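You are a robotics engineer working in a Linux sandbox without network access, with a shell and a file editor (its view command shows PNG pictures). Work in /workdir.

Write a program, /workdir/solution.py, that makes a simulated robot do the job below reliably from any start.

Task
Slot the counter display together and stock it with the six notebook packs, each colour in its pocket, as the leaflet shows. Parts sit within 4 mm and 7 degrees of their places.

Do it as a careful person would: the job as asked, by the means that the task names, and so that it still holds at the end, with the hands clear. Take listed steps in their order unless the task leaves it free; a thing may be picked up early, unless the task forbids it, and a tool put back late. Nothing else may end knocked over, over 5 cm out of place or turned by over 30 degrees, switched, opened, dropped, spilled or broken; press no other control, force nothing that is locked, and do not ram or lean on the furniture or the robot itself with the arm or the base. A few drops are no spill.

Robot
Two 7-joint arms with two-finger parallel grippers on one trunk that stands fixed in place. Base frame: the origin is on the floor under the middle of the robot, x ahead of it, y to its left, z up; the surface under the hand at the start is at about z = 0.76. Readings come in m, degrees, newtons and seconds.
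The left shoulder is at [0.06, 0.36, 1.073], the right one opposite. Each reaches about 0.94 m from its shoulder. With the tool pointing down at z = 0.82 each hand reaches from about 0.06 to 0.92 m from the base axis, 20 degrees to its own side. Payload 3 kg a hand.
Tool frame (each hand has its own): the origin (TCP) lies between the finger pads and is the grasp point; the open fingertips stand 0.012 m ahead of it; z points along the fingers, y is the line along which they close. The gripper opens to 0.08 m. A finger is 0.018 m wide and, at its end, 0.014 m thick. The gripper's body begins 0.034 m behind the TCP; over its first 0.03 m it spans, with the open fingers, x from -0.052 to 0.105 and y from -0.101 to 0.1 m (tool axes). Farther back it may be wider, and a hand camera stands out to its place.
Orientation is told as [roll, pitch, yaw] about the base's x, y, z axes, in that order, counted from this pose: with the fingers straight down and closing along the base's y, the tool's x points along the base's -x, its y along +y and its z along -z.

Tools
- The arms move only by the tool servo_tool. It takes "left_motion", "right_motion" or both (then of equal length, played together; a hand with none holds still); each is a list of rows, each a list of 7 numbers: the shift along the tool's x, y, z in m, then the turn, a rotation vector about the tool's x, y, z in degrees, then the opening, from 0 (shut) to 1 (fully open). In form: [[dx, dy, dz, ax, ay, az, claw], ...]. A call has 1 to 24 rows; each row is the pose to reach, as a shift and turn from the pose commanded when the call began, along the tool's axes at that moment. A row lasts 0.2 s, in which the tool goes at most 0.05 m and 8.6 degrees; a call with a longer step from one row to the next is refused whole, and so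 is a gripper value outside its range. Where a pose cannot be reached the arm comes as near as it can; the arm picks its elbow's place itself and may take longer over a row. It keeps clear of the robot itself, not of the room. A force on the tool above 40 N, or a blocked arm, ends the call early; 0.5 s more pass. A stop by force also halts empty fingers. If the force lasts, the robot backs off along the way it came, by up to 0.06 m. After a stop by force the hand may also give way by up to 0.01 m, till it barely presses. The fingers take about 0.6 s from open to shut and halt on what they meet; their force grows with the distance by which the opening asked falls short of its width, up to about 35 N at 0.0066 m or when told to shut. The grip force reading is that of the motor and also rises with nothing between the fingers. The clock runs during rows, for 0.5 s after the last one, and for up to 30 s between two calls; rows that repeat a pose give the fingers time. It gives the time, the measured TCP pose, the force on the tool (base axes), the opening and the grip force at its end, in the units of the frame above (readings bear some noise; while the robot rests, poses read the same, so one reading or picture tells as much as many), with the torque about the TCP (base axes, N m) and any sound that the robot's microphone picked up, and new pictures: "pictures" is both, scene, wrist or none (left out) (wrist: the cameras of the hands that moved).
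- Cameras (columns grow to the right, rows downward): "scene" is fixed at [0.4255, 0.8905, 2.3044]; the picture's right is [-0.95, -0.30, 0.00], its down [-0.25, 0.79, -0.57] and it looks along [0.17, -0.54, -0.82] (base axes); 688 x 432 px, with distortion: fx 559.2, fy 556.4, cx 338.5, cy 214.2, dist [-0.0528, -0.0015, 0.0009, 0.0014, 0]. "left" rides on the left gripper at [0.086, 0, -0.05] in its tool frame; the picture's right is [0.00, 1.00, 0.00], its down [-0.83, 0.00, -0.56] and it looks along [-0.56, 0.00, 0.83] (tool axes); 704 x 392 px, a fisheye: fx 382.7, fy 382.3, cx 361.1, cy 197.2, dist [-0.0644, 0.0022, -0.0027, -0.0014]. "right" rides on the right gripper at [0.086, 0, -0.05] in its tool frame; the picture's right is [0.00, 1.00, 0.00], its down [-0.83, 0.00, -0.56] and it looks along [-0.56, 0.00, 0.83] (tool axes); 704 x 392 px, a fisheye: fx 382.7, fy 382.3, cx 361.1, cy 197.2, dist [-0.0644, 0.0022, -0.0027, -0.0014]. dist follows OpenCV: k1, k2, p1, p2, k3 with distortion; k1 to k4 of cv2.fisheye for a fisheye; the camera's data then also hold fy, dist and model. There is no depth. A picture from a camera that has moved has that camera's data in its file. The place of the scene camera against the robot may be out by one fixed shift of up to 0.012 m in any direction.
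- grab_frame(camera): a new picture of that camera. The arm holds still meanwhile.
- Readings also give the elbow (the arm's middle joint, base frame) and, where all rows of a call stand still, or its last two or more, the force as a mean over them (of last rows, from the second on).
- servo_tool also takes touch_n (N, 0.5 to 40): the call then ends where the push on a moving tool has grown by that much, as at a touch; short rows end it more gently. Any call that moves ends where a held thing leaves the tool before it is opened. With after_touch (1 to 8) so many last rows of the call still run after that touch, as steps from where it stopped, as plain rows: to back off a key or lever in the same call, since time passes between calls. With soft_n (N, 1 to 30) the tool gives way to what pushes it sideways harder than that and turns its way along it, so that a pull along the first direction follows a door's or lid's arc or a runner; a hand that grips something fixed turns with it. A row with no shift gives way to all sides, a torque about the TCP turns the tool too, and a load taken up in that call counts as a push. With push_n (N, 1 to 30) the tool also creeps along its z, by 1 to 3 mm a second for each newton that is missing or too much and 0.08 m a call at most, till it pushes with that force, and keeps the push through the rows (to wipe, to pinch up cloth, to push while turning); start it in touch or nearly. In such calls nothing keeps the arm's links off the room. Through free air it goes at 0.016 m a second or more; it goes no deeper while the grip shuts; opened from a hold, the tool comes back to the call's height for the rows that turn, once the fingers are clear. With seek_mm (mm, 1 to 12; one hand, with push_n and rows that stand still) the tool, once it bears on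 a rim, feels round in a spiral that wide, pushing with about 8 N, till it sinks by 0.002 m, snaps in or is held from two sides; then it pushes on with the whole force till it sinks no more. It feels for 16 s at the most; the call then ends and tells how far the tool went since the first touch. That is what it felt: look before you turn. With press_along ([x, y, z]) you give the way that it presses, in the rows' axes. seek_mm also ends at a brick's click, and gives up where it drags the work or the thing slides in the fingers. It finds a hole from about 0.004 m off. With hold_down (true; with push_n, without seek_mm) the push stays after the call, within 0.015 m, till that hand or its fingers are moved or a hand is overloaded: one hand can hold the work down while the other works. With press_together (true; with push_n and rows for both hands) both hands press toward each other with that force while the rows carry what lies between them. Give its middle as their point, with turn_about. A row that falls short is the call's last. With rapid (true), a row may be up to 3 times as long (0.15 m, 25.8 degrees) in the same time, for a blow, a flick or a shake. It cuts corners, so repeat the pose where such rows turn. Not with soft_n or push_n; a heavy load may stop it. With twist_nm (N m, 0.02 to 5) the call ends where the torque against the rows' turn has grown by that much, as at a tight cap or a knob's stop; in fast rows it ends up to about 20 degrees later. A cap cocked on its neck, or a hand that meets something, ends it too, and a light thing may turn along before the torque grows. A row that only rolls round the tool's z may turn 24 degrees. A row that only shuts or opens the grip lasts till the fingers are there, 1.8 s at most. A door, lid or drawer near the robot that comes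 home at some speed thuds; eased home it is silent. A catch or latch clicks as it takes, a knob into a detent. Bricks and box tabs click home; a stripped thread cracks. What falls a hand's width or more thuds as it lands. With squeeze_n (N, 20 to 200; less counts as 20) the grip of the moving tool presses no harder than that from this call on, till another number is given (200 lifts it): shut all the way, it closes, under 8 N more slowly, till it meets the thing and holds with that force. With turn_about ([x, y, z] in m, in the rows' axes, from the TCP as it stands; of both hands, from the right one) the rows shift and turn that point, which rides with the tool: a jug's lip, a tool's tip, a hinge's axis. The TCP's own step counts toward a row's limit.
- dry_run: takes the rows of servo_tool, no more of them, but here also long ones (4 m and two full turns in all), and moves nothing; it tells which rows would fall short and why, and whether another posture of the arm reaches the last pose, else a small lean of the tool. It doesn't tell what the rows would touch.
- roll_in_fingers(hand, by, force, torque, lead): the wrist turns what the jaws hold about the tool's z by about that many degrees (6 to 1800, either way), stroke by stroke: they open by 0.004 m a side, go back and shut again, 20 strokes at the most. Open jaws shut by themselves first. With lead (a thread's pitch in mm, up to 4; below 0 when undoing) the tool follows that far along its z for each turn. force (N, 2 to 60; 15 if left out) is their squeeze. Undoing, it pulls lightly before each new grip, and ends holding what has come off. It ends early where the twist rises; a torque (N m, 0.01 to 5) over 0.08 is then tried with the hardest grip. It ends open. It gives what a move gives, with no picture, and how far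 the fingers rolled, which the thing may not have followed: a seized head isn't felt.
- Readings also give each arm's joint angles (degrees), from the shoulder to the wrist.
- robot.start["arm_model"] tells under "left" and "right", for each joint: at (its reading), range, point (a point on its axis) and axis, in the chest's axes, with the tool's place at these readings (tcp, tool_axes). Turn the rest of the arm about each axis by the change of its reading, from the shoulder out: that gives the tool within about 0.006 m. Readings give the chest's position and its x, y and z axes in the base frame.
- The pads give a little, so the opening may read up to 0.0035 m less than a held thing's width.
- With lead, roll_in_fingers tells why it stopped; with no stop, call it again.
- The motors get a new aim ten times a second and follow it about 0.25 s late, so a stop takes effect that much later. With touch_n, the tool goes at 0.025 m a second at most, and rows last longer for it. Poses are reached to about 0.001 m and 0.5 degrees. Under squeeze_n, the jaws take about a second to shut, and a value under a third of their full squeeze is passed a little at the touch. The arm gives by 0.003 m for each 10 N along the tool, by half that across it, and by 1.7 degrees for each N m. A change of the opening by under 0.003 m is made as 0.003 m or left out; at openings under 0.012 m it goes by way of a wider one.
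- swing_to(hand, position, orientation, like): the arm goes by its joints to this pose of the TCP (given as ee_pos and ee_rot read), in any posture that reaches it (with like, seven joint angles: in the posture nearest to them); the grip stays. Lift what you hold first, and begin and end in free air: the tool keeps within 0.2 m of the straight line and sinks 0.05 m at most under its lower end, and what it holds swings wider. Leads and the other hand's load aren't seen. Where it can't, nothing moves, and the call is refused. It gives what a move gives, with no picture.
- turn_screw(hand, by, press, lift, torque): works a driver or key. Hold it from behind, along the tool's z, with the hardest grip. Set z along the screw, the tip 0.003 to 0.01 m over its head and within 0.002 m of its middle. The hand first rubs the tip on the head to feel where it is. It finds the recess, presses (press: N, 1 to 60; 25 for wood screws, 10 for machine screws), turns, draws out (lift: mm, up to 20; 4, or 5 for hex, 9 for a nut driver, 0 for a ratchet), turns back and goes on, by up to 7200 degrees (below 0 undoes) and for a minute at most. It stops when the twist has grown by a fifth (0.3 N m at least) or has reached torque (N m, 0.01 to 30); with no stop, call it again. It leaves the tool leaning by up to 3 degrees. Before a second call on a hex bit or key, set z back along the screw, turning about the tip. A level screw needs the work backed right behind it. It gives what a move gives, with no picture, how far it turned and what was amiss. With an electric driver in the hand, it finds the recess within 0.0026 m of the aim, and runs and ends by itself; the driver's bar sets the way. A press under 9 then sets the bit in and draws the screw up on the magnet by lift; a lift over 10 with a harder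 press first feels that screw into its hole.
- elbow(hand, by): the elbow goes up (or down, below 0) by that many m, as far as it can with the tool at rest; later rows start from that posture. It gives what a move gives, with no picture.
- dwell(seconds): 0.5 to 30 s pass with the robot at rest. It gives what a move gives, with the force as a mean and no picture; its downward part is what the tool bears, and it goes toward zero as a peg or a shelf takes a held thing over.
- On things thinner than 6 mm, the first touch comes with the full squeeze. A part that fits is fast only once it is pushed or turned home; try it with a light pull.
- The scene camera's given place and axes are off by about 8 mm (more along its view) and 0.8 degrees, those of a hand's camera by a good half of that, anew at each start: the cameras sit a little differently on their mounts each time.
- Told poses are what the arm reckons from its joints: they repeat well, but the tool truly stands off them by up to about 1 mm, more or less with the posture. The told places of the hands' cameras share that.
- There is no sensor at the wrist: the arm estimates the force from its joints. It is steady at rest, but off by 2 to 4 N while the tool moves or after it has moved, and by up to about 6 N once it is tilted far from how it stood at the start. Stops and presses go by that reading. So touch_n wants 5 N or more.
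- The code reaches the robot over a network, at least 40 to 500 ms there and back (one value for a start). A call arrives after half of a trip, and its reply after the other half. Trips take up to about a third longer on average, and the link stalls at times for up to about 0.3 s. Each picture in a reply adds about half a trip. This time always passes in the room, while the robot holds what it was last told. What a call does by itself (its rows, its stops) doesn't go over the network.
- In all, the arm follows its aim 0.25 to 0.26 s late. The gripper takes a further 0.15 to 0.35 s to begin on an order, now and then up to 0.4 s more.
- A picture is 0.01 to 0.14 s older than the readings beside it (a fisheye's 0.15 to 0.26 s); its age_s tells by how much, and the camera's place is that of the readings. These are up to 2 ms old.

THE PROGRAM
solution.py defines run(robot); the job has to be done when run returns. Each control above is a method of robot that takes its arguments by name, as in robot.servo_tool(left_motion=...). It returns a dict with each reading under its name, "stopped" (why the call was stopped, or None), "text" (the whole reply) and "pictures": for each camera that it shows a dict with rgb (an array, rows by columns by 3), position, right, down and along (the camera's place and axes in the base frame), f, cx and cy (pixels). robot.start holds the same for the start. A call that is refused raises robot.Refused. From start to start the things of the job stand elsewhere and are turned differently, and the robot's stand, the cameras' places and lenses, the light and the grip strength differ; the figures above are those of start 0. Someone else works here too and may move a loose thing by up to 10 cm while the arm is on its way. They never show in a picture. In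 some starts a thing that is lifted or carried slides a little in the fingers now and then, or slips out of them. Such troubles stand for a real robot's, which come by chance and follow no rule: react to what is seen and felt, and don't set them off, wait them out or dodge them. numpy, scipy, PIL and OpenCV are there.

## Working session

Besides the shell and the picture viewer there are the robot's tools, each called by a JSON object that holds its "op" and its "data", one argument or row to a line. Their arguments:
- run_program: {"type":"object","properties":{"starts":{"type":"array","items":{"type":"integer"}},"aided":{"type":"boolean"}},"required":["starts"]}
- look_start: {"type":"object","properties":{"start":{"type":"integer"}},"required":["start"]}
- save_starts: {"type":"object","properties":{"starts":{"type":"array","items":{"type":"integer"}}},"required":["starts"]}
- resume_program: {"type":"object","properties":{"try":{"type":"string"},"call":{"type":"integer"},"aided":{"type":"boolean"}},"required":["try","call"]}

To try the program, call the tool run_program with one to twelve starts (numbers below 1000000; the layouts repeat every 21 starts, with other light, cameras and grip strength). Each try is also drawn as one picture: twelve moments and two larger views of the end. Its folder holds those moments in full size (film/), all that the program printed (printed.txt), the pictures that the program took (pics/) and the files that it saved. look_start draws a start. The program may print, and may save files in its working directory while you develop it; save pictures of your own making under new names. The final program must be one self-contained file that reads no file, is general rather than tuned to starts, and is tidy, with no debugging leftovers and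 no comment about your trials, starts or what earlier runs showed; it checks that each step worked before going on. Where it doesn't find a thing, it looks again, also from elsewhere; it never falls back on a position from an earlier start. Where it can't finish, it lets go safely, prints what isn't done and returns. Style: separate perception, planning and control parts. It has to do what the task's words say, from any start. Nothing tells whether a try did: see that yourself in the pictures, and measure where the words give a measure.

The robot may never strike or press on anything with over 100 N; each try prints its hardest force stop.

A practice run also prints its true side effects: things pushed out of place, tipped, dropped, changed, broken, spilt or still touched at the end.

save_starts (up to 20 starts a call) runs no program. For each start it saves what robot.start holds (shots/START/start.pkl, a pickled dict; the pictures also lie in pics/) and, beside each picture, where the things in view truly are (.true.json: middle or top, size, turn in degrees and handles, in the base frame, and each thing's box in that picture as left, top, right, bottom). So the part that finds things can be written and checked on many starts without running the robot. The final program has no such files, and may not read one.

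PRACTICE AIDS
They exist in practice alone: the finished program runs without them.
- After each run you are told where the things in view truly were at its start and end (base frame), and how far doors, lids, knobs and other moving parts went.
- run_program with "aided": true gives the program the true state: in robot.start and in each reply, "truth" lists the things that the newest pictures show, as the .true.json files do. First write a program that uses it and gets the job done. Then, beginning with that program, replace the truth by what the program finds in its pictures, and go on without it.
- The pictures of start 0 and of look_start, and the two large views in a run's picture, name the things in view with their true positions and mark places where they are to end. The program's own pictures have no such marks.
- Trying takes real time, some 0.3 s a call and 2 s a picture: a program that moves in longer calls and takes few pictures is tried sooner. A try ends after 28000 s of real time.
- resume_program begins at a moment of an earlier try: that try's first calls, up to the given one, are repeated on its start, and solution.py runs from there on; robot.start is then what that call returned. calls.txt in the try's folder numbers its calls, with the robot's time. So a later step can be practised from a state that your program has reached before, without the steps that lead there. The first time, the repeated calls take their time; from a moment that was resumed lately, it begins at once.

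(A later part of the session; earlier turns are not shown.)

```bash
cd /workdir; (time bash dev/pp.sh) > /tmp/pp.out 2>&1 &
cd /workdir; cat src/a_model.py
```

```text
"""Builds the counter display and stocks it, step by step as its leaflet shows.

Parts of this file:
  MODEL       shapes of the kit, of its racks and of the hands; the leaflet's places
  PERCEPTION  finds those shapes in the hand cameras' pictures
  PLANNING    reach, clearance, routes, grasps and the building site
  CONTROL     moves the arms and the fingers
  JOB         the leaflet's steps, each one checked before the next
"""
import copy
import functools
import itertools
from contextlib import suppress

import cv2
import numpy as np
from scipy.optimize import linear_sum_assignment
from scipy.spatial.transform import Rotation

# ======================================================================================
# MODEL
# A thing's frame: origin in the middle of its foot, x to the right, y to the back, z up.
# Lengths are in m and angles in degrees.
# ======================================================================================

TABLE_Z = 0.76
HANDS = ("left", "right")
EX, EY, EZ = np.eye(3)


def pose(position=(0, 0, 0), yaw=0.0, pitch=0.0, roll=0.0):
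    matrix = np.eye(4)
    matrix[:3, :3] = Rotation.from_euler("xyz", [roll, pitch, yaw], degrees=True).as_matrix()
    matrix[:3, 3] = position
    return matrix


def step_pose(step):
    """The pose(s) of a shift and a rotation vector, given as six numbers."""
    step = np.asarray(step, float)
    matrix = np.zeros(step.shape[:-1] + (4, 4))
    matrix[..., :3, :3] = Rotation.from_rotvec(step[..., 3:], degrees=True).as_matrix()
    matrix[..., :3, 3] = step[..., :3]
    matrix[..., 3, 3] = 1
    return matrix


def pose_step(matrix):
    return np.r_[matrix[:3, 3], Rotation.from_matrix(matrix[:3, :3]).as_rotvec(degrees=True)]


def inverse(matrix):
    result = np.eye(4)
    result[:3, :3] = matrix[:3, :3].T
    result[:3, 3] = -matrix[:3, :3].T @ matrix[:3, 3]
    return result


def rigid(matrix):
    """The pose, rid of the rounding errors that products of poses gather."""
    result, turn = matrix.copy(), matrix[:3, :3]
    result[:3, :3] = 1.5 * turn - 0.5 * turn @ turn.T @ turn
    return result


def apply(matrix, points):
    return np.asarray(points) @ matrix[:3, :3].T + matrix[:3, 3]


def raised(matrix, height):
    return pose((0, 0, height)) @ matrix


def blend(start, end, share):
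    return start @ step_pose(pose_step(inverse(start) @ end) * share)


def gap_between(first, second):
    """Distance and angle between two poses."""
    step = pose_step(inverse(first) @ second)
    return np.linalg.norm(step[:3]), np.linalg.norm(step[3:])


def yaw_of(matrix):
    return np.degrees(np.arctan2(matrix[1, 0], matrix[0, 0]))


def wrap(angle, period=360.0):
    return (angle + period / 2) % period - period / 2


def unit(vector):
    vector = np.asarray(vector, float)
    return vector / np.maximum(np.linalg.norm(vector, axis=-1, keepdims=True), 1e-12)


class Shape:
    """Boxes that fill a thing, and points along its edges with the two faces that meet there."""

    SPACING = 0.004

    def __init__(self):
        self.lows, self.highs = np.zeros((0, 3)), np.zeros((0, 3))
        self.edges = np.zeros((0, 6, 3))  # point, direction, then normal and breadth of each face
        self.lines = []                   # the two ends of each edge

    @property
    def size(self):
        return self.highs.max(0) - self.lows.min(0)

    @property
    def middle(self):
        return (self.highs.max(0) + self.lows.min(0)) / 2

    @property
    def corners(self):
        return np.array([corner for ends in zip(self.lows, self.highs) for corner in itertools.product(*zip(*ends))])

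    def fill(self, low, high):
        self.lows, self.highs = np.vstack([self.lows, low]), np.vstack([self.highs, high])
        return self

    def edge(self, start, end, *faces):
        start, end = np.asarray(start, float), np.asarray(end, float)
        count = max(1, round(np.linalg.norm(end - start) / self.SPACING))
        rows = np.tile([start, unit(end - start), *faces], (count, 1, 1))
        rows[:, 0] += np.outer((np.arange(count) + 0.5) / count, end - start)
        self.edges = np.concatenate([self.edges, rows])
        self.lines.append((start, end))

    def box(self, low, high, along=(0, 1, 2), foot=True):
        """A box with its edges along the given axes."""
        ends, size, axes = np.array([low, high], float), np.subtract(high, low), np.eye(3)
        for axis in along:
            a, b = [i for i in range(3) if i != axis]
            for i, j in itertools.product((0, 1), repeat=2):
                if b == 2 and j == 0 and not foot:
                    continue
                start = ends[0].copy()
                start[a], start[b] = ends[i, a], ends[j, b]
                out_a, out_b = axes[a] * (2 * i - 1), axes[b] * (2 * j - 1)
                self.edge(start, start + axes[axis] * size[axis],
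                          out_a, -out_b * size[b], out_b, -out_a * size[a])
        return self.fill(low, high)

    def block(self, x, y, top, bottom=0.0, at=(0, 0), **options):
        return self.box([at[0] - x / 2, at[1] - y / 2, bottom],
                        [at[0] + x / 2, at[1] + y / 2, top], **options)

    def recess(self, at, x, y, top, depth):
        """The rim of a slot or hole in a top face."""
        for out, half, run in ((EX, x / 2, EY * y / 2), (EY, y / 2, EX * x / 2)):
            for side in (-1, 1):
                middle = np.array([*at, top]) + side * half * out
                self.edge(middle - run, middle + run, EZ, side * out * 0.015, -side * out, -EZ * depth)

    def plate(self, outline, thickness):
        """A flat part in the x-z plane; the outline runs anticlockwise."""
        corners = np.array([[x, 0, z] for x, z in outline])
        sides = np.roll(corners, -1, 0) - corners
        outs, half = unit(np.cross(EY, sides)), EY * thickness / 2
        for i, (corner, side, out) in enumerate(zip(corners, sides, outs)):
            if np.linalg.norm(side) > 0.003:
                for face in (-1, 1):
                    self.edge(corner + face * half, corner + side + face * half,
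                              face * EY, -out * 0.02, out, -face * 2 * half)
            if unit(sides[i - 1]) @ out > 0.3:
                self.edge(corner - half, corner + half, out, side, outs[i - 1], -sides[i - 1])
        return self


PLATE = 0.004                                   # thickness of panels and boards
PLINTH_TOP, SLOT_DEPTH = 0.026, 0.018
SLOT_X, SLOT_Y = (-0.11, 0.0, 0.11), -0.0105
HOLE_X, HOLE_Y = (-0.055, 0.055), 0.0745
NOTCH_AT = (-0.0567, -0.0189, 0.0189, 0.0567)   # along a panel, from its low end
NOTCH_ENTRY = 0.0265                            # how high a board is when it enters the notches
BOARD_HEIGHT = {"price board": 0.045, "low board": 0.075, "high board": 0.105, "tall board": 0.135}
POST_SIDE, POST_LENGTH, POST_SLOT = 0.014, 0.2555, 0.025
PACK_THICKNESS = 0.029
RACK_FLOOR = 0.006


def plinth_shape():
    shape = Shape().block(0.27, 0.193, PLINTH_TOP)
    for x in SLOT_X:
        shape.recess((x, SLOT_Y), 0.0046, 0.1412, PLINTH_TOP, SLOT_DEPTH)
    for x in HOLE_X:
        shape.recess((x, HOLE_Y), 0.0148, 0.0148, PLINTH_TOP, SLOT_DEPTH)
    return shape


def panel_shape():
    shape, flat, notch, bevel, t = Shape(), 0.0133, 0.0024, 0.0018, PLATE / 2
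    outline = [(-0.07, bevel), (-0.07 + bevel, 0), (0.07 - bevel, 0), (0.07, bevel)]
    for at, height in reversed(list(zip(NOTCH_AT, BOARD_HEIGHT.values()))):
        top = height + SLOT_DEPTH
        outline += [(at + flat, top), (at + notch + bevel, top), (at + notch, top - bevel),
                    (at + notch, top - 0.028), (at - notch, top - 0.028), (at - notch, top - bevel),
                    (at - notch - bevel, top), (at - flat, top)]
        shape.fill([at - flat, -t, 0], [at - notch, t, top])
        shape.fill([at - notch, -t, 0], [at + notch, t, top - 0.028])
        shape.fill([at + notch, -t, 0], [at + flat, t, top])
        if at < NOTCH_AT[-1]:
            shape.fill([at + flat, -t, 0], [at + flat + 0.0056, t, top + 0.007])
            shape.fill([at + flat + 0.0056, -t, 0], [at + flat + 0.0112, t, top + 0.022])
    return shape.plate(outline, PLATE)


def board_shape(height, slots=SLOT_X):
    shape, slot, bevel, t, deep = Shape(), 0.0024, 0.0018, PLATE / 2, height - 0.0275
    outline, left = [(-0.125, height), (-0.125, 0)], -0.125
    for x in slots:
        outline += [(x - slot - bevel, 0), (x - slot, bevel), (x - slot, deep),
                    (x + slot, deep), (x + slot, bevel), (x + slot + bevel, 0)]
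        shape.fill([left, -t, 0], [x - slot, t, height])
        shape.fill([x - slot, -t, deep], [x + slot, t, height])
        left = x + slot
    shape.fill([left, -t, 0], [0.125, t, height])
    return shape.plate(outline + [(0.125, 0), (0.125, height)], PLATE)


def post_shape():
    """Its slot runs along its y."""
    half, slot, bevel, top, floor = POST_SIDE / 2, 0.0024, 0.0012, POST_LENGTH, POST_LENGTH - POST_SLOT
    side = [(half, 0), (half, top), (slot + bevel, top), (slot, top - bevel), (slot, floor)]
    shape = Shape().plate(side + [(-x, z) for x, z in reversed(side)], POST_SIDE)
    shape.fill([-half, -half, 0], [half, half, floor])
    return shape.fill([-half, -half, floor], [-slot, half, top]).fill([slot, -half, floor], [half, half, top])


def pack_shape():
    tray = Shape().block(0.1, 0.03, 0.034)
    return tray.block(0.09, PACK_THICKNESS, 0.147, 0.034, foot=False)


def board_rack_shape():
    shape = Shape().block(0.2, 0.297, RACK_FLOOR, along=(1,))
    for row, side in itertools.product(range(8), (-1, 1)):
        shape.block(0.2, 0.006, 0.022, RACK_FLOOR, (0, -0.14 + 0.04 * row + side * 0.0055), foot=False)
    return shape


def pack_rack_shape():
    shape = Shape().block(0.252, 0.166, RACK_FLOOR, along=(1,))
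    for y, side in itertools.product((-0.06, 0, 0.06), (-1, 1)):
        shape.block(0.252, 0.006, 0.026, RACK_FLOOR, (0, y + side * 0.02), foot=False)
    return shape


SHAPES = {
    "plinth": plinth_shape(),
    "panel": panel_shape(),
    **{name: board_shape(height) for name, height in BOARD_HEIGHT.items()},
    "header": board_shape(0.075, ()),
    "low riser": Shape().block(0.101, 0.03, 0.03),
    "tall riser": Shape().block(0.101, 0.03, 0.06),
    "pack": pack_shape(),
    "post": post_shape(),
    "board rack": board_rack_shape(),
    "pack rack": pack_rack_shape(),
    "post stand": Shape().block(0.15, 0.06, 0.005, foot=False).block(0.15, 0.04, 0.0335, 0.005, foot=False),
}

# Colours as (red - green, blue - green) over the sum, after balancing on the table.
COLOURS = {
    "white": (0.0, -0.01), "wood": (0.11, -0.11), "yellow": (0.12, -0.38), "navy": (-0.10, 0.30),
    "red": (0.52, 0.0), "pink": (0.28, 0.12), "purple": (0.32, 0.23), "blue": (-0.28, 0.29),
    "green": (-0.42, -0.33), "orange": (0.30, -0.29),
}
PRINTED = {"header": 0.0, "price board": -0.125}    # from where on their fronts bear red words
KIND_COLOUR = {"panel": "navy", "header": "yellow", "pack": "white", **dict.fromkeys(BOARD_HEIGHT, "white")}

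# The leaflet's pockets, by rows from the front, each as (left, right).
POCKETS = (("blue", "orange"), ("red", "green"), ("pink", "purple"))
POCKET_FLOOR = (0.0, 0.03, 0.06)
# No finger fits into a pocket beside a part, so these are let go from up to this high over its floor.
POCKETED = {"low riser": 0.103, "tall riser": 0.123, "pack": 0.014}
# A part that has slid in the fingers may be let go higher still, while its place already guides it.
GUIDED = {**dict.fromkeys(BOARD_HEIGHT, 0.02), "pack": 0.02}

# What the racks hold, and where.
BOARD_RACK = [(kind, pose((-0.009 * (kind == "panel"), -0.14 + 0.04 * row, RACK_FLOOR)))
              for row, kind in enumerate(("price board", "header", "low board", "high board",
                                          "panel", "panel", "panel", "tall board"))]
PACK_RACK = [("pack", pose((x, y, RACK_FLOOR))) for y in (-0.06, 0, 0.06) for x in (-0.065, 0.065)]
POST_STAND = [("post", pose((x, 0, 0.004), yaw=90)) for x in (-0.04, 0.04)]
MOST_LEAN = {"board rack": 4.2, "post stand": 1.4}      # of the parts that stand loosely in them


def panel_place(x):
    return pose((x, SLOT_Y, PLINTH_TOP - SLOT_DEPTH), yaw=90)


def board_place(kind):
    return pose((0, SLOT_Y + NOTCH_AT[list(BOARD_HEIGHT).index(kind)], PLINTH_TOP))


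def pocket_place(row, side, height=0.0):
    y = SLOT_Y + (NOTCH_AT[row] + NOTCH_AT[row + 1]) / 2
    return pose(((-0.055, 0.055)[side], y, PLINTH_TOP + height))


def post_place(x):
    return pose((x, HOLE_Y, PLINTH_TOP - SLOT_DEPTH), yaw=90)


HEADER_PLACE = pose((0, HOLE_Y, PLINTH_TOP - SLOT_DEPTH + POST_LENGTH - POST_SLOT))


class Step:
    """One of the leaflet's steps: the name of a part and its place on the plinth, later the part itself."""

    def __init__(self, name, place):
        self.name, self.place, self.part = name, place, None


def leaflet():
    steps = [Step("panel", panel_place(x)) for x in SLOT_X]
    steps += [Step(kind, board_place(kind)) for kind in BOARD_HEIGHT]
    steps += [Step(kind, pocket_place(row, side)) for row, kind in ((1, "low riser"), (2, "tall riser"))
              for side in (0, 1)]
    steps += [Step(f"{colour} pack", pocket_place(row, side, POCKET_FLOOR[row]))
              for row, colours in enumerate(POCKETS) for side, colour in enumerate(colours)]
    return steps + [Step("post", post_place(x)) for x in HOLE_X] + [Step("header", HEADER_PLACE)]


class Body:
    """A thing in the room, where it is believed to be."""

    def __init__(self, kind, place, shape=None):
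        self.kind, self.pose = kind, place
        self.shape = shape or SHAPES[kind]
        self.colour = KIND_COLOUR.get(kind, "wood")
        self.name = kind
        self.snags = []                 # grips that did not work
        self.misses = 0                 # how often it did not go into its place
        self.homes = []                 # poses that it may fall into
        self.reversible = kind == "post" or "riser" in kind

    @property
    def middle(self):
        return apply(self.pose, self.shape.middle)


TABLE = Body("table", pose((0, 0, TABLE_Z)), Shape().fill([0.3, -1.5, -0.1], [1.5, 1.5, 0]))


def half_turns(shape):
    """The turns that bring a shape's bounding box onto itself."""
    middle = pose(shape.middle)
    rolls = range(0, 360, 90 if abs(shape.size[1] - shape.size[2]) < 1e-6 else 180)
    return [middle @ pose(yaw=yaw, roll=roll) @ inverse(middle) for roll in rolls for yaw in (0, 180)]


def same_outline(shape):
    """The turns that bring a shape onto itself."""
    corners = shape.corners
    return [turn for turn in half_turns(shape)
            if np.abs(apply(turn, corners)[:, None] - corners).max(2).min(1).max() < 0.0005]


def turns_of(part):
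    """The turns that a part may have in its place."""
    return same_outline(part.shape) if part.reversible else [np.eye(4)]


def turned_like(part, place):
    """The part's pose in that place, the way round that it is now."""
    return max((place @ turn for turn in turns_of(part)), key=lambda turned: np.sum(turned[:3, :3] * part.pose[:3, :3]))


def come_to_rest(shape, place):
    """The pose on the table that a thing tips into from this one."""
    up = place[:3, np.argmax(np.abs(place[2, :3]) / shape.size)]
    turn = Rotation.align_vectors([EZ], [up * np.sign(up[2])])[0].as_rotvec(degrees=True)
    middle = pose(apply(place, shape.middle))
    place = middle @ step_pose([0, 0, 0, *turn]) @ inverse(middle) @ place
    return raised(place, TABLE_Z - apply(place, shape.corners)[:, 2].min())


def stood_up(place):
    """The pose of a part that leans a little, set upright on its foot. Other poses stay."""
    return pose(place[:3, 3], yaw_of(place)) if place[2, 2] > np.cos(np.radians(7)) else place


def as_gripped(part):
    """The pose in which a part is gripped: the fingers set a leaning plate upright on their way in."""
    return stood_up(part.pose) if part.shape.size[1] == PLATE else part.pose


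def leans(part):
    return part.pose[2, 2] < np.cos(np.radians(1.2))


def loaded(kind, contents=()):
    """A thing that stands on the table, followed by the things that it holds."""
    return [Body(kind, np.eye(4)), *(Body(part, place) for part, place in contents)]


def move_bodies(bodies, motion):
    for body in bodies:
        body.pose = rigid(motion @ body.pose)


def place_bodies(bodies, place):
    """Puts the first body at the place, and takes the others along."""
    move_bodies(bodies, place @ inverse(bodies[0].pose))


FULL_OPENING, FINGER_TIP = 0.08, 0.012


def finger_shape(opening):
    shape = Shape()
    for side in (-1, 1):
        for x, inner, outer, z0, z1 in ((0.009, 0, 0.017, 0.003, FINGER_TIP),
                                        (0.0095, 0, 0.021, -0.009, 0.003),
                                        (0.0105, 0.002, 0.0265, -0.034, -0.009)):
            y0, y1 = sorted((side * (opening / 2 + inner), side * (opening / 2 + outer)))
            shape.fill([-x, y0, z0], [x, y1, z1])
    return shape


PALM = (Shape()
        .fill([-0.021, -0.102, -0.05], [0.021, 0.102, -0.034])
        .fill([-0.032, -0.104, -0.105], [0.032, 0.104, -0.05])
        .fill([-0.053, -0.04, -0.075], [-0.028, 0.04, -0.034])
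        .fill([0.03, -0.015, -0.1], [0.07, 0.015, -0.055])
        .fill([0.065, -0.025, -0.075], [0.106, 0.025, -0.034])
        .fill([-0.05, -0.05, -0.28], [0.05, 0.05, -0.105]))


LOWER_ARM = (Shape()                            # from the wrist, with y toward the other arm
             .fill([-0.055, -0.06, -0.36], [0.055, 0.06, 0.1])
             .fill([-0.05, 0.06, -0.2], [0.05, 0.13, 0.055]))


def hand_bodies(tool, opening):
    return [Body("fingers", tool, finger_shape(opening)), Body("palm", tool, PALM)]
```

```bash
cd /workdir; sed -n 1,380p src/c_planning.py
```

```text
# ======================================================================================
# PLANNING
# ======================================================================================

DOWN = np.diag([-1.0, 1.0, -1.0, 1.0])          # the tool with its fingers straight down
SIDE = {"left": 1, "right": -1}
OTHER = {"left": "right", "right": "left"}
SHOULDER = {hand: np.array([0.06, 0.36 * SIDE[hand], 1.073]) for hand in HANDS}
UPPER_ARM, FOREARM, FOREARM_KINK, WRIST_OFFSET, WRIST_TO_TCP = 0.3266, 0.3928, 12.0, 0.088, 0.207
LONGEST_STRETCH, SHORTEST_STRETCH, FARTHEST_ACROSS = 0.711, 0.24, 0.22
TWIST_MIDDLE, TWIST_SPAN = -45.0, 157.0         # of the last joint
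MOST_BEND, MOST_ROLL = 135.0, 115.0             # between forearm and tool, and about the forearm
STEEPEST = 67.0                                 # the tool's tilt near to things
STAND_OFF = 0.065                               # of a hand that looks at what it is about to grip
APPROACH = (0, 0.015, 0.03, STAND_OFF)          # where its room is checked on the way in
WAY_IN = 0.008                                  # from fingertips to a part, when they begin to feel their way
HANDS_APART, WRISTS_APART, ARMS_APART = 0.025, 0.2, 0.05
CAMERA_IN_TOOL, CAMERA_DIP = np.array([0.086, 0, -0.05]), 56.0


def tool_pose(position, yaw=0.0, pitch=0.0):
    return pose(position, yaw, pitch) @ DOWN


def backed_off(tool, distance):
    return tool @ pose((0, 0, -distance))


def dot(first, second):
    return (first * second).sum(-1, keepdims=True)


def tilt_of(tools):
    """How far the fingers point away from straight down."""
    return np.degrees(np.arccos(np.clip(-tools[..., 2, 2], -1, 1)))


class Wrist:
    """How an arm with its elbow up holds the tool, or each of several tools."""

    def __init__(self, hand, tools):
        axis = tools[..., :3, 2]
        forearm = flange = tools[..., :3, 3] - WRIST_TO_TCP * axis - SHOULDER[hand]
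        for _ in range(2):
            out = unit(forearm - dot(forearm, axis) * axis)
            centre = flange - WRIST_OFFSET * out
            length = np.sqrt(dot(centre, centre))
            cosine = (length ** 2 + FOREARM ** 2 - UPPER_ARM ** 2) / (2 * length * FOREARM)
            droop = np.arccos(np.clip(cosine, -1, 1)) + np.radians(FOREARM_KINK)
            under = unit(centre * centre[..., 2:] / length ** 2 - EZ)
            forearm = centre / length * np.cos(droop) + under * np.sin(droop)
        twist = np.degrees(np.arctan2(-dot(out, tools[..., :3, 1]), -dot(out, tools[..., :3, 0])))[..., 0]
        self.stretch, self.twist = length[..., 0], wrap(SIDE[hand] * twist - TWIST_MIDDLE)
        self.bend = np.degrees(np.arccos(np.clip(dot(forearm, axis)[..., 0], -1, 1)))
        self.roll = np.degrees(np.arccos(np.clip(dot(unit(np.cross(forearm, axis)), unit(np.cross(EZ, centre)))[..., 0], -1, 1)))
        self.forearm, inward = np.zeros(tools.shape), SIDE[hand] * np.cross(axis, out)
        self.forearm[..., :3, :] = np.stack([np.cross(inward, forearm), inward, forearm, centre + SHOULDER[hand]], -1)
        self.forearm[..., 3, 3] = 1


def reaches(hand, tools):
    wrist = Wrist(hand, tools)
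    easy = (tilt_of(tools) < 8) | (wrist.roll <= np.minimum(4 * wrist.bend - 45, MOST_ROLL)) & (wrist.bend <= MOST_BEND)
    return (easy & (SHORTEST_STRETCH <= wrist.stretch) & (wrist.stretch <= LONGEST_STRETCH)
            & (np.abs(wrist.twist) <= TWIST_SPAN) & (SIDE[hand] * wrist.forearm[..., 1, 3] >= -FARTHEST_ACROSS))


def within_reach(hand, tool):
    """The pose, drawn toward the shoulder as far as the arm's length demands."""
    for _ in range(6):
        excess = Wrist(hand, tool).stretch - LONGEST_STRETCH
        if excess <= 0:
            break
        tool = pose(unit((SHOULDER[hand] - tool[:3, 3]) * (1, 1, 0)) * (excess + 0.0003)) @ tool
    return tool


def leg(hand, start, end, step=0.04, turn=7.5):
    """Poses along a straight line, with the tool turning the way round that the wrist can go."""
    def coordinates(tool):
        tilt = unit(np.cross(-EZ, tool[:3, 2])) * tilt_of(tool)
        out = tool[:3, 3] - SHOULDER[hand]
        middle = np.degrees(np.arctan2(out[1], out[0])) + TWIST_MIDDLE * SIDE[hand]
        yaw = yaw_of(step_pose([0, 0, 0, *-tilt]) @ tool @ DOWN)
        return np.r_[tool[:3, 3], tilt[:2], middle + wrap(yaw - middle)]

    first, change = coordinates(start), coordinates(end) - coordinates(start)
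    if gap_between(start, end)[1] < 10:
        change[5] = wrap(change[5])
    count = int(max(np.linalg.norm(change[:3]) / step, np.linalg.norm(change[3:]) / turn)) + 1
    return [step_pose([*values[:5], 0]) @ pose(yaw=values[5]) @ DOWN
            for values in (first + change * (i + 1) / count for i in range(count))]


def box_gaps(first, second, poses):
    """For each pose of the first boxes in the frame of the second, a lower bound of their
    distance, from the axes that may separate them. Boxes come as (lows, highs)."""
    turns = poses[:, :3, :3]
    own, eye = turns.transpose(0, 2, 1), np.broadcast_to(np.eye(3), turns.shape)
    mixed = np.cross(eye[:, :, None], own[:, None] + (1e-7, 2e-7, 3e-7)).reshape(-1, 9, 3)
    axes = np.concatenate([eye, own, unit(mixed)], axis=1)
    middles = (first[0] + first[1]) / 2 @ own + poses[:, None, :3, 3]
    at_first = axes @ middles.transpose(0, 2, 1)
    half_first = np.abs(axes @ turns) @ (first[1] - first[0]).T / 2
    at_second, half_second = axes @ (second[0] + second[1]).T / 2, np.abs(axes) @ (second[1] - second[0]).T / 2
    gaps = np.abs(at_first[..., None] - at_second[:, :, None]) - half_first[..., None] - half_second[:, :, None]
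    return gaps.max(1).min((1, 2))


def clearance(movers, poses, scene, most=0.06):
    """For each pose, the room between the scene and the bodies that ride in that pose's frame."""
    poses = np.reshape(poses, (-1, 4, 4))
    room = np.full(len(poses), most)
    for mover, body in itertools.product(movers, scene):
        relative = inverse(body.pose) @ poses @ mover.pose
        middles = relative[:, :3, :3] @ mover.shape.middle + relative[:, :3, 3]
        outside = np.maximum(np.abs(middles - body.shape.middle) - body.shape.size / 2, 0)
        near = np.linalg.norm(outside, axis=1) - np.linalg.norm(mover.shape.size) / 2 < room
        if near.any():
            gaps = box_gaps((mover.shape.lows, mover.shape.highs), (body.shape.lows, body.shape.highs),
                            relative[near])
            room[near] = np.minimum(room[near], gaps)
    return room


def arm_room(hand, tools, scene):
    """The room that the forearm has, with the tool in each of these poses."""
    return clearance([Body("forearm", np.eye(4), LOWER_ARM)], Wrist(hand, np.array(tools)).forearm, scene, 0.02)


def arms_apart(*tools):
    """The room between the two arms, for each pair of poses of the left tool and the right one."""
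    links = [((Body("forearm", np.eye(4), LOWER_ARM), Wrist(hand, poses).forearm), (Body("palm", np.eye(4), PALM), poses))
             for hand, poses in zip(HANDS, tools)]
    return np.min([clearance([left], np.linalg.inv(at_right) @ at_left, [right], 0.1)
                   for (left, at_left), (right, at_right) in itertools.product(*links)], axis=0)


def room_for(body, places, scene, most=0.06):
    """The room that a body would have in each of these places."""
    return clearance([Body(body.kind, np.eye(4), body.shape)], places, scene, most)


def hand_movers(opening, hold=None):
    """The bodies that ride with a tool: the hand, and what it holds."""
    movers = hand_bodies(np.eye(4), opening)
    return movers + [Body(hold.part.kind, inverse(hold.grip))] if hold else movers


def route(hand, start, goal, movers, scene):
    """Up, across and down, at the lowest height that leaves enough room. Returns the poses and that room."""
    floor, scene = max(start[2, 3], goal[2, 3]), [*scene, TABLE]
    at_start, at_goal = clearance(movers, [start, goal], scene)
    wanted, best = min(0.04, 0.9 * at_goal), None
    for height in np.arange(floor, max(1.33, floor + 0.01), 0.02):
        corners = [start, *(within_reach(hand, raised(end, height - end[2, 3])) for end in (start, goal)), goal]
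        pairs = list(zip(corners, corners[1:]))
        up, across, down = (clearance(movers, leg(hand, *pair, 0.012, 4), scene).min() for pair in pairs)
        up -= min(at_start, 0)
        room = min(across, wanted) + 3 * min(up, down, 0)
        if best is None or room > best[0] + 0.002:
            best = room, min(across, up, down), pairs
        if room >= wanted or across >= wanted and up < 0:
            break
    _, room, pairs = best
    path = [tool for pair in pairs if max(gap_between(*pair)) > 1e-4 for tool in leg(hand, *pair)]
    return [within_reach(hand, tool) for tool in path[:-1]] + [goal], room


def way_out(part, tool, movers, scene):
    """The shift that lifts a gripped part from among the things round it."""
    axes = [axis * np.sign(axis[2]) for axis in part.pose[:3, :3].T]
    ways = [way for way in (*axes, EZ, -tool[:3, 2]) if way[2] > 0.5]

    def room_along(start, way):
        path = [pose(way * lift) @ start for lift in np.arange(0.006, 0.12, 0.008)]
        return np.minimum(clearance(movers, path, scene), 0.001).mean()

    way = max(ways, key=lambda way: room_along(tool, way) + 0.0005 * way[2])
    lifts = np.arange(0.035, 0.13, 0.015)
    return way * next((lift for lift in lifts if room_along(pose(way * lift) @ tool, EZ) > 0), lifts[-1])


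def lift_for(movers, tool, scene, room):
    """How far the tool has to be raised till its bodies have that much room."""
    lifts = np.arange(0, 0.3, 0.001)
    enough = clearance(movers, [raised(tool, lift) for lift in lifts], scene, room + 0.001) >= room
    return lifts[np.argmax(enough)]


class Grasp:
    """A way to take a part: the hand, the tool's pose in the part's frame, the width between
    the fingers and how far they reach down the part's sides; once it is chosen, also the part."""

    def __init__(self, hand, grip, width, depth, cost):
        self.hand, self.grip, self.width, self.depth, self.cost = hand, grip, width, depth, cost
        self.part, self.first_grip = None, grip

    @property
    def gape(self):
        """How far the fingers open round the part."""
        return min(FULL_OPENING, self.width + (0.006 if self.width == PACK_THICKNESS else 0.011))

    @property
    def flat_grip(self):
        """The grip as the pads allow it: the part lies flat between them, and can only slide and turn there."""
        return self.first_grip @ step_pose(pose_step(inverse(self.first_grip) @ self.grip) * (1, 0, 1, 0, 1, 0))

    def changed(self, **values):
        grasp = copy.copy(self)
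        vars(grasp).update(values)
        return grasp


def both_ways(*values):
    return sorted({sign * value for value in values for sign in (-1, 1)})


# The plain grips on an upright part: places along its top edge, depths of the fingertips under
# that edge, and turns of the tool about its closing line. Deep grips bear a part that slides a little.
PLAIN_GRIPS = {
    "panel": ((NOTCH_AT[-1],), (0.04, 0.032, 0.024), (0,)),
    **dict.fromkeys([*BOARD_HEIGHT, "header"],
                    (both_ways(0, 0.035, 0.05, 0.058, 0.068), (0.04, 0.032, 0.024, 0.018, 0.013), (0,))),
    "low riser": (both_ways(0, 0.015, 0.03), (0.024, 0.013), both_ways(0, 20)),
    "tall riser": (both_ways(0, 0.015, 0.03), (0.04, 0.026, 0.013), both_ways(0, 20)),
    "pack": (both_ways(0, 0.012, 0.024, 0.034), (0.036, 0.027, 0.0175), both_ways(0, 15, 30)),
    "post": (both_ways(0, 0.007), (0.04, 0.024), both_ways(*range(0, 70, 6))),
}


def grasps_along(shape, frame, width, alongs, depths, pitches):
    """The grasps over one side of a part. The frame's z points out of that side, its y is the closing line."""
    found = []
    for along, depth, pitch, yaw in itertools.product(alongs, depths, pitches, (0, 180)):
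        grip = frame @ tool_pose((along, 0, FINGER_TIP - depth)) @ pose(pitch=pitch, yaw=yaw)
        sight = inverse(grip) @ pose(shape.middle)
        poor_view = sight[0, 3] > 0.002
        lever = np.linalg.norm(np.cross(grip[:3, 3] - shape.middle, frame[:3, 2]))
        found.append(Grasp(None, grip, width, depth, 20 * lever - 100 * depth + abs(pitch) / 20 + 2 * poor_view))
    rooms = clearance(hand_movers(found[0].gape), [grasp.grip for grasp in found], [Body("part", np.eye(4), shape)])
    return [grasp.changed(hand=hand) for grasp, room in zip(found, rooms) if room > 0.0003 for hand in HANDS]


@functools.cache
def plain_grasps(kind):
    shape = SHAPES[kind]
    return grasps_along(shape, pose(shape.size * EZ), PACK_THICKNESS if kind == "pack" else shape.size[1], *PLAIN_GRIPS[kind])


def pinches(kind):
    """The blocks of a part that fit between the fingers, each with the axis along which they close."""
    shape = SHAPES[kind]
    low, high = shape.lows.min(0), shape.highs.max(0)
    if kind == "pack":
        return [(shape.lows[1] * (1, 1, 0), shape.highs[1], 1)]
    found = [(low, high, axis) for axis in range(3) if shape.size[axis] < FULL_OPENING - 0.004]
    if kind == "panel":
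        found.append((low, np.array([2 * NOTCH_AT[0] - low[0], high[1], BOARD_HEIGHT["price board"] + SLOT_DEPTH]), 2))
    return found


def side_frames(low, high, closing):
    """The four sides of a block round its closing line: each one's frame, its length, and the depth under it."""
    size, axes = high - low, np.eye(3)
    for out in (sign * axes[axis] for axis in range(3) if axis != closing for sign in (1, -1)):
        frame = pose((low + high + out * size) / 2)
        frame[:3, :3] = np.transpose([np.cross(axes[closing], out), axes[closing], out])
        yield frame, np.abs(frame[:3, 0]) @ size, np.abs(out) @ size


@functools.cache
def all_grasps(kind):
    """The grasps for a part that lies in any pose."""
    shape, found = SHAPES[kind], []
    for low, high, closing in pinches(kind):
        for frame, length, room in side_frames(low, high, closing):
            span = max(0.0, length / 2 - 0.012)
            alongs = np.linspace(-span, span, 1 + 2 * round(span / 0.024))
            depths = (0.002, 0.008) if room <= PLATE else [d for d in (0.012, 0.024, 0.038) if d < room + 0.011]
            pitches = both_ways(0, 15, 30) if room <= PLATE else both_ways(0, 20, 40, 60)
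            found += grasps_along(shape, frame, round((high - low)[closing], 4), alongs, depths, pitches)
    on_part = [np.any(np.all((shape.lows - 0.003 < point) & (point < shape.highs + 0.003), axis=1))
               for point in (apply(grasp.grip, (0, 0, FINGER_TIP - min(grasp.depth / 2, 0.009))) for grasp in found)]
    found = list(itertools.compress(found, on_part))
    return plain_grasps(kind) + [grasp.changed(cost=grasp.cost + 1.5 + 3 * (abs(grasp.grip[2, 1]) > 0.5)) for grasp in found]


def hold_for(part, grasp):
    """The opening to ask for and the hardest squeeze: the risers are light cartons."""
    if "riser" in part.kind:
        return grasp.width - 0.004, 20
    return 0.0, 24 if grasp.width == PACK_THICKNESS else 200


def in_reach(options, place):
    """The grasps with which their hands can come to the part there, hold it and lift it a little."""
    found = []
    for hand in HANDS:
        own = [grasp for grasp in options if grasp.hand == hand]
        tools = place @ np.reshape([grasp.grip for grasp in own], (-1, 4, 4))
        outside = tools @ step_pose(np.outer([-grasp.depth - WAY_IN for grasp in own], np.eye(6)[2]))
        able = (reaches(hand, tools) & reaches(hand, raised(tools, 0.035)) & reaches(hand, outside)
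                & (tilt_of(tools) <= STEEPEST))
        strain = 3 * np.maximum(Wrist(hand, tools).stretch - 0.5, 0) + np.maximum(tilt_of(tools) - 30, 0) / 15
        found += [own[i].changed(cost=own[i].cost + strain[i]) for i in np.flatnonzero(able)]
    return found


def with_room(options, place, scene, backs=(0,), least=0.0015, ample=0.0075):
    """The grasps whose hands have room there, and on the last stretch of their way in; the best first."""
    for back in backs:
        found = []
        for gape in {grasp.gape for grasp in options}:
            own = [grasp for grasp in options if grasp.gape == gape]
            tools = backed_off(place @ np.array([grasp.grip for grasp in own]), back)
            rooms = clearance(hand_movers(gape if back < STAND_OFF else FULL_OPENING), tools, scene, ample)
            found += [grasp.changed(cost=grasp.cost + (back == 0) * 200 * (ample - room))
                      for grasp, room in zip(own, rooms) if room >= least]
        options = found
    return sorted(options, key=lambda grasp: grasp.cost)


def usable(options, place, scene, backs=(0,), least=0.0015):
    """The grasps for which hand and forearm have reach and room with the part at that place."""
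    found = []
    options = with_room(in_reach(options, place), place, [*scene, TABLE], backs, least, least + 0.006)
    for hand in HANDS:
        own = [grasp for grasp in options if grasp.hand == hand]
        if own:
            tools = place @ np.array([grasp.grip for grasp in own])
            rooms = [arm_room(hand, backed_off(tools, back), [*scene, TABLE]) for back in {0, max(backs)}]
            found += itertools.compress(own, np.min(rooms, axis=0) >= 0.005)
    return sorted(found, key=lambda grasp: grasp.cost)


def ways_to_take(part, options, scene, least=0.0015):
    """The grasps with which the part can be taken where it is; those that have snagged come last.
    A board that leans toward the part gives way to the fingers."""
    def snags(grasp):
        return sum(np.abs(grasp.grip - grip).max() < 0.4 and gap_between(grasp.grip, grip)[0] < 0.02 for grip in part.snags)

    leaning = [body for body in scene if body is not part and body.shape.size[1] == PLATE and leans(body)]
    firm = [body for body in scene if body is not part and body not in leaning]
    firm += [Body(body.kind, stood_up(body.pose)) for body in leaning]
    options = usable(options, as_gripped(part), firm, APPROACH, least)
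    options = with_room(options, as_gripped(part), leaning, least=-0.006, ample=least)
    return sorted((grasp.changed(part=part, cost=grasp.cost + 2.5 * snags(grasp)) for grasp in options), key=cost_of)


class Goal:
    """Where a part is to go: its poses there, the things round it, and from how high it may be let go."""

    def __init__(self, part, place, scene, drop=0.0):
        self.places, self.drop = [place @ turn for turn in turns_of(part)], drop
        self.scene = [body for body in scene if body is not part]

    def ways(self, options, least=0.0015, backs=(0,)):
        """The grasps that suit the goal, each with the pose that it gives the part; the best first."""
        found = [(grasp, place) for place in self.places
                 for grasp in usable(options, raised(place, self.drop), self.scene, backs, least)]
        return sorted(found, key=lambda way: way[0].cost)


def plan_grasp(part, scene, goal=None, least=0.0015):
    """The best plain grasp that has reach and room both where the part is and at its goal."""
    options = ways_to_take(part, plain_grasps(part.kind), scene, least)
    if goal is not None:
        options = [grasp for grasp, _ in goal.ways(options)]
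    return options[0] if options else None


def cost_of(grasp):
    return np.inf if grasp is None else grasp.cost


def plan_pick(part, scene, goal):
    """A grasp for a part in any pose: one that suits the goal, or else one that leads to such a grasp
```

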